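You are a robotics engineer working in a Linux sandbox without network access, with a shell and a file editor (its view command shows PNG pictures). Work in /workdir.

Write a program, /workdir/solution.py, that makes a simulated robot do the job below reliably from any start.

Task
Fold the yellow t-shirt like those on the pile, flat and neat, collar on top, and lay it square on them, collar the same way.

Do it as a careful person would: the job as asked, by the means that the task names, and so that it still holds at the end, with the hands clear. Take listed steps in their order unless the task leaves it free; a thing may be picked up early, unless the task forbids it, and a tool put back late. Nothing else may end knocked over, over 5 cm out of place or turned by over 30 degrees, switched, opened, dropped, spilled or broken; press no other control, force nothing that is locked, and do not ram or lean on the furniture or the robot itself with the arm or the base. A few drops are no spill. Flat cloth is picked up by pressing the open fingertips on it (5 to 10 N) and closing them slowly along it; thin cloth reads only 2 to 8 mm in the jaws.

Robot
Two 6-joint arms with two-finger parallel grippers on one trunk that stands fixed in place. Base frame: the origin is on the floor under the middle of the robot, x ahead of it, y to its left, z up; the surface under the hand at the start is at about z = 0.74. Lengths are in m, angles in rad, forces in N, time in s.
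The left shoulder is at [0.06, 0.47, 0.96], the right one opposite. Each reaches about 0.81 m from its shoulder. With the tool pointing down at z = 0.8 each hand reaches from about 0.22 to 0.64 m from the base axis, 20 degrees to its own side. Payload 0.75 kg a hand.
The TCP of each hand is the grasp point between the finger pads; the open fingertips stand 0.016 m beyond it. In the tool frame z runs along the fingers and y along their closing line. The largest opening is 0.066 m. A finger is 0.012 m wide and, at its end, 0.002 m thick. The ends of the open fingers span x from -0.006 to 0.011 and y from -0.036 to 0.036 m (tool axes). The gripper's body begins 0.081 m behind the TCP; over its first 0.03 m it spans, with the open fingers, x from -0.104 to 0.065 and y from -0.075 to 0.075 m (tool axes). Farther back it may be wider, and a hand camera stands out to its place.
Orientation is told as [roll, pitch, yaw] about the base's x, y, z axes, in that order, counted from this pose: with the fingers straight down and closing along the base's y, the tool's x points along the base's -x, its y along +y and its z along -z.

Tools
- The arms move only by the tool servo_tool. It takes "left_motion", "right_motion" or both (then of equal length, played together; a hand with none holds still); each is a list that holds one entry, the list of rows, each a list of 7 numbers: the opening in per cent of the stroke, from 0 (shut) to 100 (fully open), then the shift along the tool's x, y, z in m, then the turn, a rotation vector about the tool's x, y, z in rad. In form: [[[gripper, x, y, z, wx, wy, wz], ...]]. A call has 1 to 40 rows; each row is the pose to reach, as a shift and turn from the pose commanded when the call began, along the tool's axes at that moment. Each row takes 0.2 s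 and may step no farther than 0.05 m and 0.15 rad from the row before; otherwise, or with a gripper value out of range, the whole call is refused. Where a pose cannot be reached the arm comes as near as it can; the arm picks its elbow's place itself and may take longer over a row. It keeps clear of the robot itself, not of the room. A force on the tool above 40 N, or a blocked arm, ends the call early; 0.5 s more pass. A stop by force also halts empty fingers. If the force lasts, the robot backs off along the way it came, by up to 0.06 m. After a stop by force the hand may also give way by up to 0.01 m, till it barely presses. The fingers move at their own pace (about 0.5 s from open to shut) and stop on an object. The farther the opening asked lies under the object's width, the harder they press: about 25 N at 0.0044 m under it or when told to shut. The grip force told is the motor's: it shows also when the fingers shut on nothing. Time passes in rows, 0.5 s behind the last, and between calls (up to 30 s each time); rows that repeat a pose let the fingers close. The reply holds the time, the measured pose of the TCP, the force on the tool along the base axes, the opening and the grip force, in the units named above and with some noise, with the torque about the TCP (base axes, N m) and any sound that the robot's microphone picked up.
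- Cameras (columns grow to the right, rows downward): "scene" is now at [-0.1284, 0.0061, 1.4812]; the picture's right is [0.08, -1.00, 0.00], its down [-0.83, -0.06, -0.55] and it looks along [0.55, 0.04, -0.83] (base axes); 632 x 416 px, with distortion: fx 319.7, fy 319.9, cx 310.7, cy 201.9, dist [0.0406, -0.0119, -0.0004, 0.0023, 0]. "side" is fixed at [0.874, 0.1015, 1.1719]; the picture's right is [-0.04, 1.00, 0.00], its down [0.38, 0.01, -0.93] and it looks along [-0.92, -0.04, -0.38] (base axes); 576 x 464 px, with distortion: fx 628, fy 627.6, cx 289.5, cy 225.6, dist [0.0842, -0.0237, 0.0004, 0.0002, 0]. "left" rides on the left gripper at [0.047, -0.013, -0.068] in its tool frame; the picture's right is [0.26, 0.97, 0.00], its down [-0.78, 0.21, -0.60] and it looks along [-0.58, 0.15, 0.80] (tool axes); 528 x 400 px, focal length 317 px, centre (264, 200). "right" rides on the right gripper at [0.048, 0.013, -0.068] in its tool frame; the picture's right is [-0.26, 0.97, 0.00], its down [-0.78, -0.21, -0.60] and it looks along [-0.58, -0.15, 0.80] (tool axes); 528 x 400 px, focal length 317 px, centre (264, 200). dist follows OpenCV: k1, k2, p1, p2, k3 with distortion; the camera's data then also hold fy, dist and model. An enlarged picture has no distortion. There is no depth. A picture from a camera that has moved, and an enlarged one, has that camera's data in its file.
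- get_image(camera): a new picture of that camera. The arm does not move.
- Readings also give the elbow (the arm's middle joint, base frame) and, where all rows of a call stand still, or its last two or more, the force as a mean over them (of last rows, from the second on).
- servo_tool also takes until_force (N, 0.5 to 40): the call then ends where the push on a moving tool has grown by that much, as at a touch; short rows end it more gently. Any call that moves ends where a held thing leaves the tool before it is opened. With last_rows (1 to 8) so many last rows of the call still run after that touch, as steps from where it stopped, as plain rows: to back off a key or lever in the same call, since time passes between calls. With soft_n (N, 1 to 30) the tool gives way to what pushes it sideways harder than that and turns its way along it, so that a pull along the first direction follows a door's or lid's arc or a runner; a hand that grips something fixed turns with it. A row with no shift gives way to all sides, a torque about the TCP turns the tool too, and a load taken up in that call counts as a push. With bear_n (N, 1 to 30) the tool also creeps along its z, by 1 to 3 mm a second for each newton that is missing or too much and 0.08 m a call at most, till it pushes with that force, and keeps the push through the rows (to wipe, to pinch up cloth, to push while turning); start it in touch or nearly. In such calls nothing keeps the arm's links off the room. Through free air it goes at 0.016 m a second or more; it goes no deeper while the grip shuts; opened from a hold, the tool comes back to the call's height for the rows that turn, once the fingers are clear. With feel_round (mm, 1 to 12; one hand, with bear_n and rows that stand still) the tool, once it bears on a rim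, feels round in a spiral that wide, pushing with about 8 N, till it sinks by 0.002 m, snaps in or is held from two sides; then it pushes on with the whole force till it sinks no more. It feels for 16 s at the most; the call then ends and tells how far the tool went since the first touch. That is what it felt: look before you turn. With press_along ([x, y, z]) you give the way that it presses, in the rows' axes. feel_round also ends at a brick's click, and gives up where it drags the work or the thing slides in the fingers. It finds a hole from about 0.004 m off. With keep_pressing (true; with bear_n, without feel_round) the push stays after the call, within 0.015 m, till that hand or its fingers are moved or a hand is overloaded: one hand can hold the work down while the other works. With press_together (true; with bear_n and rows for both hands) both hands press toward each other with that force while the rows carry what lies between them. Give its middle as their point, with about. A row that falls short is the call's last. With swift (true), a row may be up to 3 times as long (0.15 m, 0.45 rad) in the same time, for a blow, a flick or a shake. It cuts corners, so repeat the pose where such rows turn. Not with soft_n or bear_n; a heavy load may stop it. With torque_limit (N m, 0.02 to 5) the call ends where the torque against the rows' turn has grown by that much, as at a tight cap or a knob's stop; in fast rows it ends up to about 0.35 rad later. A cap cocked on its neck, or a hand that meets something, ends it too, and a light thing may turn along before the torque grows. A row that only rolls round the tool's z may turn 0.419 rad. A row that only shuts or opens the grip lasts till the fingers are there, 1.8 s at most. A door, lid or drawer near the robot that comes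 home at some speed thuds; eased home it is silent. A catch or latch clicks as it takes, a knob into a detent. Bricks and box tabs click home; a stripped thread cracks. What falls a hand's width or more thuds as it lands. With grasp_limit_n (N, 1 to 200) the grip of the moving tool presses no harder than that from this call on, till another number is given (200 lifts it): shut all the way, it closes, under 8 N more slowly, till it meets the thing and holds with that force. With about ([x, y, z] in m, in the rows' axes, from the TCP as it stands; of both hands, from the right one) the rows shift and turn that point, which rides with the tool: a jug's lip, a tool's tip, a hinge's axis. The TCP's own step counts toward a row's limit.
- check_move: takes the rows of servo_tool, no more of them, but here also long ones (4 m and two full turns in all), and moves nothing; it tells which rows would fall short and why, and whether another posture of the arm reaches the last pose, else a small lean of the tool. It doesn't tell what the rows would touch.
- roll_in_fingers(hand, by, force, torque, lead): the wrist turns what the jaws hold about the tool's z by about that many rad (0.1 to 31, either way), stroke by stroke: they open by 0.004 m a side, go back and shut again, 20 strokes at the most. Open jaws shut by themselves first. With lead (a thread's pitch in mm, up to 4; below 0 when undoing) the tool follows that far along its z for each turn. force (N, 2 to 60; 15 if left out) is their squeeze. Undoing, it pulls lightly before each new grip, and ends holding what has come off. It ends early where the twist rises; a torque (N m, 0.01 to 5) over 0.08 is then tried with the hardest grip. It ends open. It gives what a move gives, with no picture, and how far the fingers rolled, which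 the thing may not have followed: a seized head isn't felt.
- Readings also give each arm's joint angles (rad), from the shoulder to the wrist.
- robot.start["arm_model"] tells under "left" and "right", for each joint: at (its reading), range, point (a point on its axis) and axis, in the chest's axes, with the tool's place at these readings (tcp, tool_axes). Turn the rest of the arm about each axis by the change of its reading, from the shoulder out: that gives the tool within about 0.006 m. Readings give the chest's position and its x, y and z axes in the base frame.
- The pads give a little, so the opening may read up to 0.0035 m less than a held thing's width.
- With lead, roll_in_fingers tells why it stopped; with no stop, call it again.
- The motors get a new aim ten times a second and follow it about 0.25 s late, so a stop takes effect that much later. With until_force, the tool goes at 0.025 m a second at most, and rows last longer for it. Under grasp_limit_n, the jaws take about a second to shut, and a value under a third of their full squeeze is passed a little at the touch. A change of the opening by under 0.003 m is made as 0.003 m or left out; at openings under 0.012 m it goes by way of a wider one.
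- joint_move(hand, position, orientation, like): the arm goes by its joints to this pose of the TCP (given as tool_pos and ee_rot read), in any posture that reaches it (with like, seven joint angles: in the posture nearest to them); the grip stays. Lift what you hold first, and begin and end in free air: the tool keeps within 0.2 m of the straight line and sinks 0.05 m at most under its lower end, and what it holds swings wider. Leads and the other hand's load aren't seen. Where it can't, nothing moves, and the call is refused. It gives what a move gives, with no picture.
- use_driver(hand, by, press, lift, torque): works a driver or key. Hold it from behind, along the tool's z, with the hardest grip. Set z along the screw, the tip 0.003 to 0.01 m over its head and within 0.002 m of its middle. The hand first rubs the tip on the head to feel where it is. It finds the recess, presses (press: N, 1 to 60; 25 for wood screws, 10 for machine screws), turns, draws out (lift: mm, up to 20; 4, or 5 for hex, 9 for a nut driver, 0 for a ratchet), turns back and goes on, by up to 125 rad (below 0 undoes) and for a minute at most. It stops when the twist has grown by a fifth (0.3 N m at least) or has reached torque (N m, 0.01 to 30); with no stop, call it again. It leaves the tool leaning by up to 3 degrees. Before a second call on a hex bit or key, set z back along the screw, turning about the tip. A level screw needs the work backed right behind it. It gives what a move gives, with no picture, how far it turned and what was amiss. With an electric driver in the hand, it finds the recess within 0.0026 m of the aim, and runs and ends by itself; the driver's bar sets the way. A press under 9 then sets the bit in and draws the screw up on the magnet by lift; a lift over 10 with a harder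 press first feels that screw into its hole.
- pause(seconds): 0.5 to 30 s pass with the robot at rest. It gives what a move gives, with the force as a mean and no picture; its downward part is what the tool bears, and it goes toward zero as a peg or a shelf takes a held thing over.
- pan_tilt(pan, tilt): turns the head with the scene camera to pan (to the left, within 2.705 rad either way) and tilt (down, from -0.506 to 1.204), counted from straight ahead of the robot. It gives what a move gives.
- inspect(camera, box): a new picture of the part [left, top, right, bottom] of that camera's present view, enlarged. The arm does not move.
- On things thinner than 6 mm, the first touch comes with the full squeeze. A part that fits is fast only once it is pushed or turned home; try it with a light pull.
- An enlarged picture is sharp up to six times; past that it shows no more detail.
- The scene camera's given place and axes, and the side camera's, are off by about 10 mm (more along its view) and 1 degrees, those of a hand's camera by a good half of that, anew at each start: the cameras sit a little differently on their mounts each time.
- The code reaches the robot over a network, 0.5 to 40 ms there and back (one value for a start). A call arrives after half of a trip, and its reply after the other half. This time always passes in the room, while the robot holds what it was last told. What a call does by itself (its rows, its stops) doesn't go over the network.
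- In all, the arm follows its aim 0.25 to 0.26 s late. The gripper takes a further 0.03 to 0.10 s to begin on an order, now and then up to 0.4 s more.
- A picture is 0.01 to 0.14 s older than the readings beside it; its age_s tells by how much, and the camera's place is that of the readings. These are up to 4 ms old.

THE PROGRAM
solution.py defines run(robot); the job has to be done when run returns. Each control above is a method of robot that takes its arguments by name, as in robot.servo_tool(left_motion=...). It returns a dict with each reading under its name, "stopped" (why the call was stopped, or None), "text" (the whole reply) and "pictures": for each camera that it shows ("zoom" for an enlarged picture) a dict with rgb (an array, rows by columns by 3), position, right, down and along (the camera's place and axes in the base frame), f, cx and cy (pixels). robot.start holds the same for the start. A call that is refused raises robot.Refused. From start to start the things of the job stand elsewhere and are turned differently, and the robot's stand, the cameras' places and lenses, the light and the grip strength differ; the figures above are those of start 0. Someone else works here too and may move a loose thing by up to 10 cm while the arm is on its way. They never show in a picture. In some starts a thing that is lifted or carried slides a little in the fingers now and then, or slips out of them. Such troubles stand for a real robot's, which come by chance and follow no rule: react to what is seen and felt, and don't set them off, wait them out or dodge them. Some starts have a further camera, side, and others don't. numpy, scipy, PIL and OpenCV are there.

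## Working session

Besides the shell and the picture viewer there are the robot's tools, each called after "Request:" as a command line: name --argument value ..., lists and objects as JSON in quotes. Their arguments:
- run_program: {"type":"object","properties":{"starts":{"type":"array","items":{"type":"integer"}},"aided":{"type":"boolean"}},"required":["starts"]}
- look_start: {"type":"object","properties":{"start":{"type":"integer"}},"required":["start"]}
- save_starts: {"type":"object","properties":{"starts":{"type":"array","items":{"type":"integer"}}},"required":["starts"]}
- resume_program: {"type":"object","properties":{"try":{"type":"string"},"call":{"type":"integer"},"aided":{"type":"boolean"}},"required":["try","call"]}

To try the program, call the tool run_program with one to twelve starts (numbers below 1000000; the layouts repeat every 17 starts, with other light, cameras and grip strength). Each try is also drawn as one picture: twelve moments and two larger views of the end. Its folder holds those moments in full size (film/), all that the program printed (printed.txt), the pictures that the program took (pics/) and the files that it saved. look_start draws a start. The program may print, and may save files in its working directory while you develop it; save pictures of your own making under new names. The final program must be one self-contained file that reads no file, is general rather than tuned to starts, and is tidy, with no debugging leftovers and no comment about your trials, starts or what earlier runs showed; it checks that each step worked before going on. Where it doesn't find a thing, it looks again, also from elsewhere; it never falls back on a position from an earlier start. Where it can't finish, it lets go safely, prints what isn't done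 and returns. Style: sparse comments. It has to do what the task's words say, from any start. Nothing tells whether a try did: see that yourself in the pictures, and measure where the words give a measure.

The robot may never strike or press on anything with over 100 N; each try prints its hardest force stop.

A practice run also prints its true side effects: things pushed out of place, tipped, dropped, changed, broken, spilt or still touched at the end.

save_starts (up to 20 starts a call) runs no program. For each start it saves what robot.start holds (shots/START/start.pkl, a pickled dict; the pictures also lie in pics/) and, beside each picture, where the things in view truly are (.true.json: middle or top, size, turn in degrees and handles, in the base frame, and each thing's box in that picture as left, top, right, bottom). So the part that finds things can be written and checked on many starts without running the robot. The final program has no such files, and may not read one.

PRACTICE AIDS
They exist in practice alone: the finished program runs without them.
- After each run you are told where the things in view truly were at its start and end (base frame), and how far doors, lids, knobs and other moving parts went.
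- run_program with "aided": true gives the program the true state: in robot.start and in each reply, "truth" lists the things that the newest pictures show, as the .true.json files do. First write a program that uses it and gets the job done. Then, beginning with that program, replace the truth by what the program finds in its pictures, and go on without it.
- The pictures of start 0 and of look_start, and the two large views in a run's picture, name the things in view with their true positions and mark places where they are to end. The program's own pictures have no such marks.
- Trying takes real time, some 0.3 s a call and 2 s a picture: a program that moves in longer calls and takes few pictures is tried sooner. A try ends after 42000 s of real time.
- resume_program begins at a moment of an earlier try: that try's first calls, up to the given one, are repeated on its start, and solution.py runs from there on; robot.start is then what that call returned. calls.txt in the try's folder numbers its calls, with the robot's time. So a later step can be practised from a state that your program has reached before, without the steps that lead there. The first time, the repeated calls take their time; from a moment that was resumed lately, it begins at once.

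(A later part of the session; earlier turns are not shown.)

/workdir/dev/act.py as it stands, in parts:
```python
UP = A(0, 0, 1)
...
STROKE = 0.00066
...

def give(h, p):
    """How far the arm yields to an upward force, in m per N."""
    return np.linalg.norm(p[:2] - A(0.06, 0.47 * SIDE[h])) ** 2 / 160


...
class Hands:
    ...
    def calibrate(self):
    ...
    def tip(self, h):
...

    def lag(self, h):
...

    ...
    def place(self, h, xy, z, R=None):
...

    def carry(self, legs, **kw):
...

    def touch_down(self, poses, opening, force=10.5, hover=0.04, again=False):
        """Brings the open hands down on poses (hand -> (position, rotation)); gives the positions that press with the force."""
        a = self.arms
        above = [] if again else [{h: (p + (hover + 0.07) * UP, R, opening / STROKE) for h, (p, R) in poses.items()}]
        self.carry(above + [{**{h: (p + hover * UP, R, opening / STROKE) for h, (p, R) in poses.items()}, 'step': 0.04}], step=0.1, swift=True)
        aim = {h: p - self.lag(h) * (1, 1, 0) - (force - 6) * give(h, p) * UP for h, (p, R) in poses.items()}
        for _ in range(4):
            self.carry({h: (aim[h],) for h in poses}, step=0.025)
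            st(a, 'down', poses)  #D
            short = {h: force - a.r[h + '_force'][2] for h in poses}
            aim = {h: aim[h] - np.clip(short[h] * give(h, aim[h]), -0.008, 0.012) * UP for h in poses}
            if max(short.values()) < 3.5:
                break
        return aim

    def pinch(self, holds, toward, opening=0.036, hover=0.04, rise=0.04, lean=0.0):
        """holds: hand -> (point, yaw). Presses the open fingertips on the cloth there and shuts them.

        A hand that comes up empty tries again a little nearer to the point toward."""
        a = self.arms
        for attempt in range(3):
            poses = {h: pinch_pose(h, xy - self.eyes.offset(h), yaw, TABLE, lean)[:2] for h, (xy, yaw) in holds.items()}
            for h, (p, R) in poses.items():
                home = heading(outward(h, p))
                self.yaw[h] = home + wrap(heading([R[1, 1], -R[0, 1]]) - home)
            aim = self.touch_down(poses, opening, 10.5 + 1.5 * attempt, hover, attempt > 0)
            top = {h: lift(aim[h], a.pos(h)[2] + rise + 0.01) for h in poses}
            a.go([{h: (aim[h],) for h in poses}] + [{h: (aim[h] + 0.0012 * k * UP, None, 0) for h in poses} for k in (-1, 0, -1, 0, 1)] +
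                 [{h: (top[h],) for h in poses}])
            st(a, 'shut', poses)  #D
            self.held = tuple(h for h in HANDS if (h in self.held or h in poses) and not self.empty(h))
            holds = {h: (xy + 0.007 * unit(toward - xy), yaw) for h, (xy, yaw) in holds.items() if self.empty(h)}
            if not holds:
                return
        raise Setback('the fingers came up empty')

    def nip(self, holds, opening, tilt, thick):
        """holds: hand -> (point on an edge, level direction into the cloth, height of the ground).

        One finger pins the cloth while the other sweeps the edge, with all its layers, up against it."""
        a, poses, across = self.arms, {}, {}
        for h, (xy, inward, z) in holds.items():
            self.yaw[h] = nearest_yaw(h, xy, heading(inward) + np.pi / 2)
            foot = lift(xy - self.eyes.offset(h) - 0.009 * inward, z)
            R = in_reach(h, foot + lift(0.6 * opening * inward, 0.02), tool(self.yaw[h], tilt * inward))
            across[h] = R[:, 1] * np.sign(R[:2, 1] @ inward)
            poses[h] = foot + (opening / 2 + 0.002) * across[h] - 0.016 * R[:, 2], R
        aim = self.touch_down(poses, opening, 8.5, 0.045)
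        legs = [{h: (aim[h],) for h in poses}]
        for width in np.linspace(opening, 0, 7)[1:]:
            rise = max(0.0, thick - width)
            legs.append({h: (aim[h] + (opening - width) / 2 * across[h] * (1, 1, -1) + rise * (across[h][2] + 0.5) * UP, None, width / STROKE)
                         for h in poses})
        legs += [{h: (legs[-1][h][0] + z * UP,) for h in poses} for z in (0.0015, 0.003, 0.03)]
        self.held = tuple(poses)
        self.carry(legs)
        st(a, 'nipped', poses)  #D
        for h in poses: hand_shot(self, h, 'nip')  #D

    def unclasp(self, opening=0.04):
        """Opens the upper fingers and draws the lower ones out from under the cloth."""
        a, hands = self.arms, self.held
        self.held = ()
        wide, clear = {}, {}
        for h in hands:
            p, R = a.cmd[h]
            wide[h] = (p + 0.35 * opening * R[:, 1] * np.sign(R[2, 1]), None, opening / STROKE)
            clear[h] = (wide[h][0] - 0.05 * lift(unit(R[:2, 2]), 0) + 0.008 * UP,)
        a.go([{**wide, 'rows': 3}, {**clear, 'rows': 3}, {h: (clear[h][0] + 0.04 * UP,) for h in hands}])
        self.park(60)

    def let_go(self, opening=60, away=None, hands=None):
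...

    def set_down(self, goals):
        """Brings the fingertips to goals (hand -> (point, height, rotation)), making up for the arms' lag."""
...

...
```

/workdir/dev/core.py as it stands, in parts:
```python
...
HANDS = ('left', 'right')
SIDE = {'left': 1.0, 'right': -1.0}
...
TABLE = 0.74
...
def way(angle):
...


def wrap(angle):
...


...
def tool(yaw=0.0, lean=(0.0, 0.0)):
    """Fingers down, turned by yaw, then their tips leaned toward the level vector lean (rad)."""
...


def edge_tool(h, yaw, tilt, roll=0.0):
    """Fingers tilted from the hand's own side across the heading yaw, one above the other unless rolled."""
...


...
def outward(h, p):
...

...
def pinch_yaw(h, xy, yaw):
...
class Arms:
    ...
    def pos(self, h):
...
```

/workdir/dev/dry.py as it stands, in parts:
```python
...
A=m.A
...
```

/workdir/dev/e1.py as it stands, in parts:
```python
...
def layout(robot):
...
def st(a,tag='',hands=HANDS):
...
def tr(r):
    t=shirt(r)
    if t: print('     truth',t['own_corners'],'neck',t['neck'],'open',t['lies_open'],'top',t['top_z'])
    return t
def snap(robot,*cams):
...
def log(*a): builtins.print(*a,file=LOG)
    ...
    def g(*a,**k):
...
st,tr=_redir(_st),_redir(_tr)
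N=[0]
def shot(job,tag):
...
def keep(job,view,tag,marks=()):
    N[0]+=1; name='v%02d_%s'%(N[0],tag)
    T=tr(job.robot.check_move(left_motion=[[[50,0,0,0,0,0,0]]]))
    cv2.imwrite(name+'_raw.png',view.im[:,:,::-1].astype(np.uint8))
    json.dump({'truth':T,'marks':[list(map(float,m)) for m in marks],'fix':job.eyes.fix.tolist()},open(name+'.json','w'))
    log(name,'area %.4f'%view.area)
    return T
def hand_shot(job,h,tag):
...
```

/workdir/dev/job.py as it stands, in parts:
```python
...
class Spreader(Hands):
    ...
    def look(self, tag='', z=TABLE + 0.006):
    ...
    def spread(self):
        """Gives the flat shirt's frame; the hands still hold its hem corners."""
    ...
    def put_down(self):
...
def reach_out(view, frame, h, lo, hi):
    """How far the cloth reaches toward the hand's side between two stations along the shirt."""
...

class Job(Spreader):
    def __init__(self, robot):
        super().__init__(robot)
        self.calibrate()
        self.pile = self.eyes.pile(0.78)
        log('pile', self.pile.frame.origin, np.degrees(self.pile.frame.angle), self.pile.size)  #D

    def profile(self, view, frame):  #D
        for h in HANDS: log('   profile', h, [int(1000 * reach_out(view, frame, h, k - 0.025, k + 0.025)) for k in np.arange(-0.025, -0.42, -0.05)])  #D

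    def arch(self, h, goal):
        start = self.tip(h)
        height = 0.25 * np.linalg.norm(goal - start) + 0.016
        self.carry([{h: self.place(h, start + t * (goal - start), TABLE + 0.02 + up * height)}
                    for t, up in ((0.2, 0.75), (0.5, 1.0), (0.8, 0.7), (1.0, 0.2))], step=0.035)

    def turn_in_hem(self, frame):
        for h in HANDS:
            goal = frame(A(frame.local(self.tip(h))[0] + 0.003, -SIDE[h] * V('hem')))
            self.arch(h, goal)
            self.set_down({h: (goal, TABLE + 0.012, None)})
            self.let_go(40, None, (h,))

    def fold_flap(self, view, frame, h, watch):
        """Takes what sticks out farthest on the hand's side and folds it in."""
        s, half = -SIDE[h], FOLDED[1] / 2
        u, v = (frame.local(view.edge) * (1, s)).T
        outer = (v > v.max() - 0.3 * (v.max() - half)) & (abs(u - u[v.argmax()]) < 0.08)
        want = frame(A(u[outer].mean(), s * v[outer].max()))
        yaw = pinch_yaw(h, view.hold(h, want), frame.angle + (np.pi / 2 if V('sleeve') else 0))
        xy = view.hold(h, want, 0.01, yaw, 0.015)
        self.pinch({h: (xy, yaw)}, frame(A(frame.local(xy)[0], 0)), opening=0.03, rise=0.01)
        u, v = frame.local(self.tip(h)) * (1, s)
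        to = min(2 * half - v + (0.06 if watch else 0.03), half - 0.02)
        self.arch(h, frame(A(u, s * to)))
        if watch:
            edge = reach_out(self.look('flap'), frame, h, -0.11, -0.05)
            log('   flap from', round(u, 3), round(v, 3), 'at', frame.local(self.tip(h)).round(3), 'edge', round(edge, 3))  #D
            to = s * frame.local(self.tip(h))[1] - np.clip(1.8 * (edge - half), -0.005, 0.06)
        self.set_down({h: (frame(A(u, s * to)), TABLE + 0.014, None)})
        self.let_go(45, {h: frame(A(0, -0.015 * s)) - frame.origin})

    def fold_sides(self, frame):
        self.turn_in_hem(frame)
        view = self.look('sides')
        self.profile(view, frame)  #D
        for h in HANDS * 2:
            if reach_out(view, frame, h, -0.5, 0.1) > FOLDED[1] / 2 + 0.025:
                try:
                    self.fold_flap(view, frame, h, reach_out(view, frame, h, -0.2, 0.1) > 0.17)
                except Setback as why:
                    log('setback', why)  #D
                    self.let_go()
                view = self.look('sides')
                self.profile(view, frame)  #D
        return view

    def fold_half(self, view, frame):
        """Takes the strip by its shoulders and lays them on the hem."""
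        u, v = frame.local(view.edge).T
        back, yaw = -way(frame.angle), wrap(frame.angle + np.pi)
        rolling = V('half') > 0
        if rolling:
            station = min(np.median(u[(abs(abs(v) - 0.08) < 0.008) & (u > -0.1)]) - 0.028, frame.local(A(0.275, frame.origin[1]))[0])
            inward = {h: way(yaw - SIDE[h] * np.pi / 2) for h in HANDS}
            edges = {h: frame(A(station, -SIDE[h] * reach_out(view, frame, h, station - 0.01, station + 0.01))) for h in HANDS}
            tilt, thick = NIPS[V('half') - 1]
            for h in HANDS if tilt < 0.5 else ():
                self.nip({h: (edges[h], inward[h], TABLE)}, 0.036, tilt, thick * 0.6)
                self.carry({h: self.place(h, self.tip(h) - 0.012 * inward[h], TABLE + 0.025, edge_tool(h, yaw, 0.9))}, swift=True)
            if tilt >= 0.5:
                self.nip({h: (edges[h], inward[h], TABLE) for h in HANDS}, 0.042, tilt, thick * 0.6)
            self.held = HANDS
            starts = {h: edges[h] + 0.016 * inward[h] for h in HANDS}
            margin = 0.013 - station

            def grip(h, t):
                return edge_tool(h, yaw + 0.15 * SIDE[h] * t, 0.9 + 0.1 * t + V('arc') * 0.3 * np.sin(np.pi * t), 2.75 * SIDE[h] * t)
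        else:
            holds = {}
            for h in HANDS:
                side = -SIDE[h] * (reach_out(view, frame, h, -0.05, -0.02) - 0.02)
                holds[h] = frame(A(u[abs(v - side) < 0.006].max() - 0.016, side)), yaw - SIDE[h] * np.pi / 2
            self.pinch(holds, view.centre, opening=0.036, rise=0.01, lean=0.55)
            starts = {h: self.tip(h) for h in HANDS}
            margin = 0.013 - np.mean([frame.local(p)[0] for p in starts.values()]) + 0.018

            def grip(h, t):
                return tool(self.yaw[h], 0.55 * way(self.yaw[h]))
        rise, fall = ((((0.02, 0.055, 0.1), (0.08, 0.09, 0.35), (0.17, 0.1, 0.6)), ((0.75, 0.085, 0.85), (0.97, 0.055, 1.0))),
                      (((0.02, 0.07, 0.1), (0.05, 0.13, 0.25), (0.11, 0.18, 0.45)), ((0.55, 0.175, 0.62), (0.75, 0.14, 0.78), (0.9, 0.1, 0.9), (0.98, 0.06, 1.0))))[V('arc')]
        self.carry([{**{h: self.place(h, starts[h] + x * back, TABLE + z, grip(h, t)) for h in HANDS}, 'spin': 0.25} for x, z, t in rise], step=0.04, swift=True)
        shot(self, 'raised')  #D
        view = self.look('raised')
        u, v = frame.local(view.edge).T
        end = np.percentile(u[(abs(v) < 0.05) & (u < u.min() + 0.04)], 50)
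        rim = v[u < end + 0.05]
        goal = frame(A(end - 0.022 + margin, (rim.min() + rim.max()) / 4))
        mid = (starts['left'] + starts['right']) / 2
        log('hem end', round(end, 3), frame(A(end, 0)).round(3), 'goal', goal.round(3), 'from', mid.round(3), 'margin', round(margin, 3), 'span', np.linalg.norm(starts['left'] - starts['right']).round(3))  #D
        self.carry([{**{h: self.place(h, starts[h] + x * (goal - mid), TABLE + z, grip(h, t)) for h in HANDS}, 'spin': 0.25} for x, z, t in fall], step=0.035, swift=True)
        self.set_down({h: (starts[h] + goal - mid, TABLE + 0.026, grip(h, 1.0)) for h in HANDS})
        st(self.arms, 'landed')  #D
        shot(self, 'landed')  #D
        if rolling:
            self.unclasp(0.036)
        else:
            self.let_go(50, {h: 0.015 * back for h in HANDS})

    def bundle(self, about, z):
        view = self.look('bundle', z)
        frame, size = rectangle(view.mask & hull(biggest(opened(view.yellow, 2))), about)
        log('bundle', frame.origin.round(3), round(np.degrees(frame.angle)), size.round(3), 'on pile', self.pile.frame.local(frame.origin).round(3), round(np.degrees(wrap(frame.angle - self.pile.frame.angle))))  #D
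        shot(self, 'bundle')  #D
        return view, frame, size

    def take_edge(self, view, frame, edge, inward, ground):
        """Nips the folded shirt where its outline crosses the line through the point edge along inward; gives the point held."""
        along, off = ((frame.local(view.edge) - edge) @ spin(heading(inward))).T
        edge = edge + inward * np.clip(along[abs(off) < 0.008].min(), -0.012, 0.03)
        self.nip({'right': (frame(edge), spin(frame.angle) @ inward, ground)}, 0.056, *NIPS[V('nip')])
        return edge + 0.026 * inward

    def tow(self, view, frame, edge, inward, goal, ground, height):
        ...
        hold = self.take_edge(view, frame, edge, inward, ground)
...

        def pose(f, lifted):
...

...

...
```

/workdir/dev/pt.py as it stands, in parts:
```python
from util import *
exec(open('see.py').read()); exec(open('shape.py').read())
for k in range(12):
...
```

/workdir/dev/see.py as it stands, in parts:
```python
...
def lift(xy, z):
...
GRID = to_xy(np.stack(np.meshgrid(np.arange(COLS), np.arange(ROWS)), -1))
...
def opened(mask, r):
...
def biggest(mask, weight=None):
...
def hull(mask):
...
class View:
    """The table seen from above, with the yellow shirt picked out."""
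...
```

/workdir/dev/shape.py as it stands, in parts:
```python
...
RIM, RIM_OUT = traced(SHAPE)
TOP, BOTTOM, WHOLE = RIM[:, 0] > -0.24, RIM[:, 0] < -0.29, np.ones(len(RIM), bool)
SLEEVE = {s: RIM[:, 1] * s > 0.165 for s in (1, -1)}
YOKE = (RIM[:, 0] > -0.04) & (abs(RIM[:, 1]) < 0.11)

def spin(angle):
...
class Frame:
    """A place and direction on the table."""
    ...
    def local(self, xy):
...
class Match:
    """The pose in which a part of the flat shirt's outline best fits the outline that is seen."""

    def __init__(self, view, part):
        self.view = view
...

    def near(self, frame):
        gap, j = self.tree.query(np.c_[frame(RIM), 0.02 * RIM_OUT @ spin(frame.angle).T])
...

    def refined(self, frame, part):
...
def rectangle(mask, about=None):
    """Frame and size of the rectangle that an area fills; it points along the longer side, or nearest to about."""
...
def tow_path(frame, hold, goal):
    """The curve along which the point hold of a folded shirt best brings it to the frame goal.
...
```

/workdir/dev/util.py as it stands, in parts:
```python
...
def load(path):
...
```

```bash
cd /workdir/dev; cp act.py act_012.py; cp job.py job_012.py; cp ../solution.py sol_012.py; python3 - <<'EOF'
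import re
s=open('act.py').read()
s=s.replace('''def give(h, p):
    """How far the arm yields to an upward force, in m per N."""
    return np.linalg.norm(p[:2] - A(0.06, 0.47 * SIDE[h])) ** 2 / 160
''','''def give(h, p, R):
    """How far the arm yields to an upward force, in m per N; it is stiffer where the fingers point away from it."""
    return np.linalg.norm(p[:2] - A(0.06, 0.47 * SIDE[h])) ** 2 / (250 + 280 * max(0.0, R[:2, 2] @ outward(h, p)))
''')
a=s.index("    def touch_down("); b=s.index("    def pinch(")
s=s[:a]+'''    def touch_down(self, poses, opening, force=10.5, hover=0.04, again=False):
        """Brings the open hands down on poses (hand -> (position, rotation)); gives the positions that press with the force."""
        a = self.arms
        above = [] if again else [{h: (p + (hover + 0.07) * UP, R, opening / STROKE) for h, (p, R) in poses.items()}]
        self.carry(above + [{**{h: (p + hover * UP, R, opening / STROKE) for h, (p, R) in poses.items()}, 'step': 0.04}], step=0.1, swift=True)
        soft = {h: give(h, *poses[h]) for h in poses}
        aim = {h: p - self.lag(h) * (1, 1, 0) - 0.8 * force * soft[h] * UP for h, (p, R) in poses.items()}
        for _ in range(6):
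            self.carry({h: (aim[h],) for h in poses}, step=0.025)
            st(a, 'down', poses)  #D
            felt = {h: a.r[h + '_force'][2] for h in poses}
            for h in poses:
                aim[h] = aim[h] - (max(force - felt[h], -10) * soft[h] + 0.003 * (felt[h] < 4.5)) * UP
            if min(felt.values()) > max(force - 3.5, 5.0):
                break
        return aim

'''+s[b:]
a=s.index("        aim = self.touch_down(poses, opening, 8.5, 0.045)"); b=s.index("        self.held = tuple(poses)")
s=s[:a]+'''        aim = self.touch_down(poses, opening, 7.0, 0.045)
        aim = {h: lift(aim[h], a.pos(h)[2] - 2.5 * give(h, *poses[h])) for h in poses}
        widths = np.r_[np.linspace(opening, 0, 7), 0]
        legs = [{h: (aim[h],) for h in poses}]
        for width, order in zip(widths, widths[1:]):
            rise = max(0.0, thick - width)
            legs.append({h: (aim[h] + (opening - width) / 2 * across[h] * (1, 1, -1) + rise * (across[h][2] + 0.5) * UP, None, order / STROKE)
                         for h in poses})
        legs += [{h: (legs[-1][h][0] + z * UP,) for h in poses} for z in (0.0015, 0.003, 0.022)]
'''+s[b:]
s=s.replace("        for h in poses: hand_shot(self, h, 'nip')  #D\n","")
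s=s.replace("p + 0.35 * opening * R[:, 1]","p + 0.45 * opening * R[:, 1]")
open('act.py','w').write(s)

s=open('job.py').read()
a=s.index("class Job(Spreader):")
s=s[:a]+'''class Job(Spreader):
    def __init__(self, robot):
        super().__init__(robot)
        self.calibrate()
        self.pile = self.eyes.pile(0.775)
        log('pile', self.pile.frame.origin, np.degrees(self.pile.frame.angle), self.pile.size)  #D

    def profile(self, view, frame):  #D
        for h in HANDS: log('   profile', h, [int(1000 * reach_out(view, frame, h, k - 0.025, k + 0.025)) for k in np.arange(-0.025, -0.42, -0.05)])  #D

    def arch(self, h, goal, height, drift=A(0, 0)):
        start = self.tip(h)
        self.carry([{h: self.place(h, start + t * (goal - start) + t ** 0.7 * drift, TABLE + 0.02 + up * height)}
                    for t, up in ((0.2, 0.75), (0.5, 1.0), (0.8, 0.7), (1.0, 0.2))], step=0.035)

    def turn_in_hem(self, frame):
        for h in HANDS:
            goal = frame(A(frame.local(self.tip(h))[0] + 0.003, -SIDE[h] * V('hem')))
            self.arch(h, goal, V('arch'))
            self.set_down({h: (goal, TABLE + 0.012, None)})
            self.let_go(40, None, (h,))

    def fold_flap(self, view, frame, h):
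        """Takes the sleeve on the hand's side and folds that side in, drawing the side seam taut."""
        s, half = -SIDE[h], V('half')
        want = frame(A(V('u'), s * reach_out(view, frame, h, V('u') - 0.01, V('u') + 0.01)))
        yaw = pinch_yaw(h, view.hold(h, want), frame.angle)
        xy = view.hold(h, want, 0.01, yaw, 0.015)
        self.pinch({h: (xy, yaw)}, frame(A(V('u'), 0)), opening=0.03, rise=0.01)
        u, v = frame.local(self.tip(h)) * (1, s)
        to = 2 * half - v + 0.04
        self.arch(h, frame(A(u, s * to)), 0.25 * (v - to) + 0.016, V('shift') * way(frame.angle))
        edge = reach_out(self.look('flap'), frame, h, -0.085, -0.04)
        log('   flap from', round(u, 3), round(v, 3), 'at', frame.local(self.tip(h)).round(3), 'edge', round(edge, 3))  #D
        to = s * frame.local(self.tip(h))[1] - np.clip(2 * (edge + 0.003 - half), -0.008, 0.05)
        self.set_down({h: (frame(A(u + V('shift'), s * to)), TABLE + 0.018, None)})
        self.let_go(45, {h: frame(A(0, -0.01 * s)) - frame.origin})

    def fold_sides(self, frame):
        self.turn_in_hem(frame)
        view = self.look('sides')
        frame = Match(view, SHOULDERS, frame).frame
        log('refit', frame.origin.round(3), round(np.degrees(frame.angle), 1))  #D
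        self.profile(view, frame)  #D
        for h in HANDS:
            self.fold_flap(view, frame, h)
            view = self.look('sides')
            self.profile(view, frame)  #D
        return view, frame

    def fold_half(self, view, frame):
        """Takes the strip by its shoulders and lays them on the hem."""
        u, v = frame.local(view.edge).T
        back, yaw = -way(frame.angle), wrap(frame.angle + np.pi)
        collar = u[abs(v) < 0.075].max()
        station = min(collar - V('station'), frame.local(A(0.275, frame.origin[1]))[0])
        inward = {h: way(yaw - SIDE[h] * np.pi / 2) for h in HANDS}
        edges = {h: frame(A(station, -SIDE[h] * reach_out(view, frame, h, station - 0.01, station + 0.01))) for h in HANDS}
        self.nip({h: (edges[h], inward[h], TABLE) for h in HANDS}, 0.042, 0.65, 0.014)
        mid, width = (edges['left'] + edges['right']) / 2, np.linalg.norm(edges['left'] - edges['right'])

        def poses(xy, z, t, span):
            return {h: self.place(h, xy - span / 2 * inward[h], TABLE + z,
                                  edge_tool(h, yaw + 0.15 * SIDE[h] * t, 0.9 + 0.1 * t + 0.3 * np.sin(np.pi * t), 2.75 * SIDE[h] * t)) for h in HANDS}
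        span = width - 0.028
        self.carry([{**poses(mid + x * back, z, t, span), 'spin': 0.25} for x, z, t in ((0.02, 0.07, 0.1), (0.05, 0.13, 0.25), (0.11, 0.18, 0.45))],
                   step=0.04, swift=True)
        while True:
            span += 0.012
            self.carry(poses(mid + 0.11 * back, 0.18, 0.45, span))
            got = np.linalg.norm(self.tip('left') - self.tip('right'))
            log('   width %.3f span %.3f got %.3f' % (width, span, got), [self.arms.r[h + '_force'][1] for h in HANDS])  #D
            if span - got > 0.013 or span > width + 0.012:
                break
        span = got + V('taut')
        shot(self, 'raised')  #D
        u, v = frame.local(self.look('raised').edge).T
        end = np.median(u[(abs(v) < 0.05) & (u < u.min() + 0.04)])
        rim = v[u < end + 0.05]
        goal = frame(A(end - V('over') + collar - station, (rim.min() + rim.max()) / 4))
        log('hem end', round(end, 3), frame(A(end, 0)).round(3), 'goal', goal.round(3), 'from', mid.round(3), 'collar', round(collar, 3), 'station', round(station, 3))  #D
        self.carry([{**poses(mid + x * (goal - mid), z, t, span), 'spin': 0.25}
                    for x, z, t in ((0.55, 0.175, 0.62), (0.75, 0.14, 0.78), (0.9, 0.1, 0.9), (0.98, 0.06, 1.0))], step=0.035, swift=True)
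        self.carry(poses(goal - np.mean([self.lag(h)[:2] for h in HANDS], 0), 0.024, 1.0, span), step=0.02)
        st(self.arms, 'landed')  #D
        shot(self, 'landed')  #D
        self.unclasp(0.036)

    def bundle(self, about, z):
        view = self.look('bundle', z)
        frame, size = rectangle(view.mask & hull(biggest(opened(view.yellow, 2))), about)
        log('bundle', frame.origin.round(3), round(np.degrees(frame.angle)), size.round(3), 'on pile', self.pile.frame.local(frame.origin).round(3), round(np.degrees(wrap(frame.angle - self.pile.frame.angle))))  #D
        shot(self, 'bundle')  #D
        return view, frame, size

    def tow(self, view, frame, size, goal):
        """Takes the folded shirt by its right edge and draws it to the frame goal."""
        frame, goal = (Frame(f(A(-0.006, 0)), f.angle) for f in (frame, goal))
        stations = np.linspace(0.034 - size[0] / 2, size[0] / 2 - 0.06, 16)
        station = min(stations, key=lambda u: tow_path(frame, A(u, 0.02 - size[1] / 2), goal)[0])
        edge = A(station, -reach_out(view, frame, 'left', station - 0.008, station + 0.008))
        self.nip({'right': (frame(edge), way(frame.angle + np.pi / 2), TABLE)}, *NIPS[V('nip')])
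        hold = edge + A(0, 0.015 - V('back') / 5)
        cost, frames = tow_path(frame, hold, goal)
        log('tow', hold.round(3), 'cost', round(cost, 2), 'to', round(np.degrees(frames[-1].angle)), 'want', round(np.degrees(goal.angle)), 'tip', frame.local(self.tip('right')).round(3))  #D
        yaw = self.yaw['right'] - frame.angle

        def pose(f, z, back=0.0):
            return f(hold + A(0, back)), z, tool(yaw + f.angle, V('tilt') * way(f.angle + np.pi / 2))
        legs = []
        for f in frames[2::2]:
            gone, left = np.linalg.norm(f(hold) - frame(hold)), np.linalg.norm(f(hold) - goal(hold))
            top = PILE_TOP + 0.036 + V('height') * np.clip(left / 0.06 - 0.3, 0, 1)
            legs.append({'right': self.place('right', *pose(f, min(top, TABLE + 0.035 + 0.8 * gone)))})
        for part in np.array_split(legs, 3):  #D
            self.carry(list(part), step=0.03)  #D
            st(self.arms, 'towing', ('right',))  #D
            shot(self, 'towing')  #D
        self.set_down({'right': pose(frames[-1], PILE_TOP + 0.028, V('back'))})
        shot(self, 'towing')  #D
        self.unclasp()

    def stack(self, about):
        pile = self.pile = self.eyes.pile(0.775)
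        view, frame, size = self.bundle(about, TABLE + 0.017)
        self.tow(view, frame, size, pile.frame)
        self.bundle(pile.frame.angle, PILE_TOP + 0.016)  #D


PILE_TOP = 0.782
NIPS = (0.056, 0.65, 0.024), (0.052, 0.82, 0.024)
PLAN = {  #D
    #    hem  arch   u     shift  half  station taut over nip tilt height back
    1: (0.03, 0.045, -0.135, 0.035, 0.088, 0.048, 0.004, 0.036, 0, 0.9, 0.01, 0.0),
    2: (0.03, 0.07, -0.15, 0.05, 0.088, 0.048, 0.008, 0.036, 1, 1.05, 0.01, 0.015),
    5: (0.02, 0.07, -0.135, 0.05, 0.088, 0.042, 0.004, 0.036, 1, 0.9, 0.0, 0.015),
    6: (0.03, 0.07, -0.135, 0.035, 0.085, 0.048, 0.008, 0.045, 0, 1.05, 0.025, 0.0),
    7: (0.02, 0.045, -0.15, 0.05, 0.088, 0.055, 0.004, 0.036, 1, 1.05, 0.01, 0.015),
    8: (0.04, 0.07, -0.15, 0.035, 0.085, 0.048, 0.004, 0.036, 0, 0.9, 0.025, 0.015),
    9: (0.03, 0.045, -0.12, 0.05, 0.088, 0.048, 0.008, 0.036, 1, 0.9, 0.01, 0.0),
    11: (0.02, 0.07, -0.15, 0.035, 0.09, 0.042, 0.004, 0.045, 0, 1.05, 0.0, 0.015),
    12: (0.03, 0.045, -0.15, 0.035, 0.088, 0.048, 0.008, 0.036, 1, 1.05, 0.025, 0.0),
    13: (0.04, 0.045, -0.135, 0.05, 0.085, 0.055, 0.004, 0.036, 0, 0.9, 0.01, 0.015),
    14: (0.03, 0.07, -0.135, 0.045, 0.088, 0.048, 0.004, 0.036, 0, 0.9, 0.01, 0.015),
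    15: (0.02, 0.07, -0.12, 0.04, 0.088, 0.048, 0.008, 0.045, 1, 0.9, 0.04, 0.015)}
def V(name): return PLAN.get(VARIANT, PLAN[1])['hem arch u shift half station taut over nip tilt height back'.split().index(name)]  #D


def run(robot):
    global VARIANT
    VARIANT = layout(robot)
    job = Job(robot)
    try:
        view, frame = job.fold_sides(job.spread())
        job.fold_half(view, frame)
        job.stack(wrap(frame.angle + np.pi))
    except Setback as why:
        log('FAILED', why)  #D
        job.put_down()
        job.look('failed')
'''
open('job.py','w').write(s)

s=open('shape.py').read()
s=s.replace("SLEEVE = {s: RIM[:, 1] * s > 0.165 for s in (1, -1)}\n","SHOULDERS = (RIM[:, 0] > -0.065) & (abs(RIM[:, 1]) < 0.185)\n")
s=s.replace("TOP, BOTTOM, WHOLE = RIM[:, 0] > -0.24, RIM[:, 0] < -0.29, np.ones(len(RIM), bool)","TOP, BOTTOM = RIM[:, 0] > -0.24, RIM[:, 0] < -0.29")
a=s.index("    def __init__(self, view, part):"); b=s.index("    def near(self, frame):")
s=s[:a]+'''    def __init__(self, view, part, guess=None):
        self.view = view
        self.tree = cKDTree(np.c_[view.edge, 0.02 * view.normal])
        guesses = [Frame(guess(A(u, 0)), guess.angle) for u in (0, -0.01, -0.02)] if guess else self.guesses(part)
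        self.frame = max((self.refined(f, part) for f in guesses), key=lambda f: self.near(f)[0][part].sum())
        self.fit = self.near(self.frame)[0]
        self.score = self.fit[part].mean()

    def guesses(self, part):
        found, view = [], self.view
        edge, normal = view.edge[::3], view.normal[::3]
        for angle in np.arange(0, 2 * np.pi, 0.1):
            i, j = np.nonzero(RIM_OUT[part] @ spin(angle).T @ normal.T > 0.93)
            cell = np.floor((edge[j] - (RIM[part] @ spin(angle).T)[i] - view.centre) / 0.008 + 80).astype(int).clip(0, 159)
            votes = cv2.GaussianBlur(np.bincount(cell @ (160, 1), minlength=160 * 160).reshape(160, 160).astype(np.float32), (0, 0), 1)
            found.append((votes.max(), Frame(view.centre + (np.array(divmod(votes.argmax(), 160)) - 79.5) * 0.008, angle)))
        return [frame for _, frame in sorted(found, key=lambda f: -f[0])[:14]]

'''+s[b:]
open('shape.py','w').write(s)

s=open('e1.py').read()
s=s.replace("""'top',t['top_z'])
    return t""","""'top',t['top_z'],[(q['centre'][:2],q['yaw']) for q in r['truth'] if 'folded' in q['name']])
    return t""")
s=s.replace("json.dump({'truth':T,","json.dump({'truth':T,'all':R.get('truth'),").replace("T=tr(job.robot.check_move(left_motion=[[[50,0,0,0,0,0,0]]]))","R=job.robot.check_move(left_motion=[[[50,0,0,0,0,0,0]]]); T=tr(R)")
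open('e1.py','w').write(s)
EOF
grep -n "SLEEVE\|WHOLE" *.py | grep -v _0 | head; ./mk.sh core.py e1.py see.py shape.py act.py job.py
cat > refit.py <<'EOF'
import sys,os; sys.path.insert(0,'/workdir/dev')
from dry import *
import glob,re
for d in sorted(glob.glob('/workdir/runs/012_start*')):
    L=open(d+'/log.txt').read(); q=re.findall(r'flat score.*\[(.*)\] (-?\d+)',L)[-1]
    fr=m.Frame(list(map(float,q[0].split())),np.radians(float(q[1])))
    f=sorted(glob.glob(d+'/v*sides_raw.png'))[0]; im=cv2.imread(f)[:,:,::-1].astype(np.float32); T=json.load(open(f[:-8]+'.json'))['truth']
    v=m.View(im,(m.GRID[...,0]>0.19)&(m.GRID[...,0]<0.8)); M=m.Match(v,m.SHOULDERS,fr); g=M.frame
    u,w=g.local(v.edge).T; rim=w[u<u.min()+0.04]
    print(d[-7:],fr.origin,round(np.degrees(fr.angle)),'->',g.origin.round(3),round(np.degrees(g.angle)%360,1),'score %.2f'%M.score,'neck',g.local(T['neck'][:2]).round(3),'hem mid %.3f'%((rim.min()+rim.max())/2),'armpits',[round(m.reach_out(v,g,h,-0.215,-0.205),3) for h in m.HANDS])
EOF
python3 refit.py
```

```text
mt.py:13:    cv2.putText(im,re.search(r'start(\d+)',f).group(1)+'/'+os.path.basename(f)[1:3]+' T%.2f (%.1f %.1f %.1f) B%.2f A%.3f'%(m.score,m.fit[SLEEVE[1]].mean(),m.fit[YOKE].mean(),m.fit[SLEEVE[-1]].mean(),ms[1].score,v.area),(2,16),0,.55,(255,255,255),2)
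built
_start0 [0.243 0.011] 178 -> [0.257 0.008] 181.1 score 1.00 neck [0.004 0.001] hem mid -0.000 armpits [np.float64(0.14), np.float64(0.144)]
start10 [0.253 0.023] 176 -> [0.265 0.015] 179.4 score 0.98 neck [0.004 0.001] hem mid 0.008 armpits [np.float64(0.125), np.float64(0.155)]
start11 [0.247 0.007] 179 -> [ 0.263 -0.003] 181.4 score 0.97 neck [0.01  0.001] hem mid -0.002 armpits [np.float64(0.122), np.float64(0.124)]
start13 [0.248 0.   ] -180 -> [ 0.262 -0.009] 180.0 score 0.99 neck [0.006 0.001] hem mid -0.005 armpits [np.float64(0.145), np.float64(0.123)]
start16 [0.248 0.047] 175 -> [0.263 0.048] 173.8 score 0.98 neck [ 0.007 -0.003] hem mid -0.013 armpits [np.float64(0.147), np.float64(0.119)]
_start2 [0.243 0.032] 176 -> [0.253 0.02 ] 179.2 score 0.97 neck [0.011 0.002] hem mid -0.002 armpits [np.float64(0.123), np.float64(0.127)]
_start3 [0.253 0.006] 179 -> [0.267 0.011] 179.2 score 0.98 neck [0.008 0.001] hem mid 0.011 armpits [np.float64(0.124), np.float64(0.154)]
_start4 [0.25  0.006] 178 -> [ 0.264 -0.002] 181.2 score 0.97 neck [0.008 0.001] hem mid 0.004 armpits [np.float64(0.135), np.float64(0.135)]
_start5 [0.255 0.013] 178 -> [0.271 0.002] 182.1 score 0.98 neck [0.007 0.004] hem mid 0.017 armpits [np.float64(0.131), np.float64(0.134)]
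_start6 [0.249 0.013] 178 -> [0.265 0.004] 180.9 score 0.95 neck [ 0.009 -0.002] hem mid 0.010 armpits [np.float64(0.136), np.float64(0.12)]
_start7 [0.247 0.004] -180 -> [0.263 0.014] 179.0 score 0.99 neck [ 0.008 -0.001] hem mid 0.001 armpits [np.float64(0.139), np.float64(0.125)]
_start9 [0.255 0.039] 175 -> [0.265 0.032] 172.6 score 1.00 neck [0.007 0.001] hem mid -0.013 armpits [np.float64(0.154), np.float64(0.122)]
```

```bash
cd /workdir/dev; ls -la; wc -l core.py e1.py see.py shape.py act.py job.py; cat mk.sh
```

```text
total 9172
drwxr-xr-x 2 agent agent    4096 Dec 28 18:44 .
drwxr-xr-x 8 agent agent    4096 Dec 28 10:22 ..
-rw-r--r-- 1 agent agent   10205 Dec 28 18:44 act.py
-rw-r--r-- 1 agent agent    6525 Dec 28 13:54 act_007.py
-rw-r--r-- 1 agent agent    9492 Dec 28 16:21 act_011.py
-rw-r--r-- 1 agent agent    9930 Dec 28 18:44 act_012.py
-rw-r--r-- 1 agent agent    4766 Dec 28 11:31 act_old.py
-rw-r--r-- 1 agent agent    1960 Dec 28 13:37 big.py
-rw-r--r-- 1 agent agent    2424 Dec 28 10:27 cal_test.py
-rw-r--r-- 1 agent agent    7725 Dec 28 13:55 core.py
-rw-r--r-- 1 agent agent     863 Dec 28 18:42 corners.py
-rw-r--r-- 1 agent agent    2930 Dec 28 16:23 dry.py
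-rw-r--r-- 1 agent agent    2618 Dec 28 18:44 e1.py
-rw-r--r-- 1 agent agent    3953 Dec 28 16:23 fake.py
-rw-r--r-- 1 agent agent     805 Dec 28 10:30 ik.py
-rw-r--r-- 1 agent agent   18792 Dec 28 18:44 job.py
-rw-r--r-- 1 agent agent   13408 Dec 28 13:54 job_007.py
-rw-r--r-- 1 agent agent   17386 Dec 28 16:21 job_011.py
-rw-r--r-- 1 agent agent   23160 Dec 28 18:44 job_012.py
-rw-r--r-- 1 agent agent     956 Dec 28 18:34 jp.py
-rw-r--r-- 1 agent agent 3273907 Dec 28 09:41 m0.png
-rw-r--r-- 1 agent agent 2955483 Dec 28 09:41 m1.png
-rwxr-xr-x 1 agent agent     164 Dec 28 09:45 mk.sh
-rw-r--r-- 1 agent agent     644 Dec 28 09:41 mont.py
-rw-r--r-- 1 agent agent    1014 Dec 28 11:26 mt.py
-rw-r--r-- 1 agent agent     472 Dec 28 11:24 piles.py
-rw-r--r-- 1 agent agent     288 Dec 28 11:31 pr.py
-rw-r--r-- 1 agent agent     900 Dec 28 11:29 pt.py
-rw-r--r-- 1 agent agent     864 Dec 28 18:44 refit.py
-rw-r--r-- 1 agent agent 2729090 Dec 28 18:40 s.png
-rw-r--r-- 1 agent agent    8913 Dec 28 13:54 see.py
-rw-r--r-- 1 agent agent    1580 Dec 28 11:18 seq.py
-rw-r--r-- 1 agent agent    6217 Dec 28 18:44 shape.py
-rw-r--r-- 1 agent agent     660 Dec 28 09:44 sheet.py
-rw-r--r-- 1 agent agent   43688 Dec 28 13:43 sol_007.py
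-rw-r--r-- 1 agent agent   51929 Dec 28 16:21 sol_011.py
-rw-r--r-- 1 agent agent   58289 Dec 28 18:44 sol_012.py
-rw-r--r-- 1 agent agent     853 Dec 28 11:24 tm.py
-rw-r--r-- 1 agent agent     523 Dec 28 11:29 tt.py
-rw-r--r-- 1 agent agent    1361 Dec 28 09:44 util.py
-rw-r--r-- 1 agent agent    3562 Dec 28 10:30 x.py
-rw-r--r-- 1 agent agent    3562 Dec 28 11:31 x_old.py
-rw-r--r-- 1 agent agent     808 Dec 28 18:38 zp.py
  192 core.py
   47 e1.py
  204 see.py
  132 shape.py
  208 act.py
  347 job.py
 1130 total
#!/bin/bash
# usage: mk.sh file...   (concatenated into solution.py)
cd /workdir/dev; cat "$@" > ../solution.py; python3 -m py_compile ../solution.py && echo built
```

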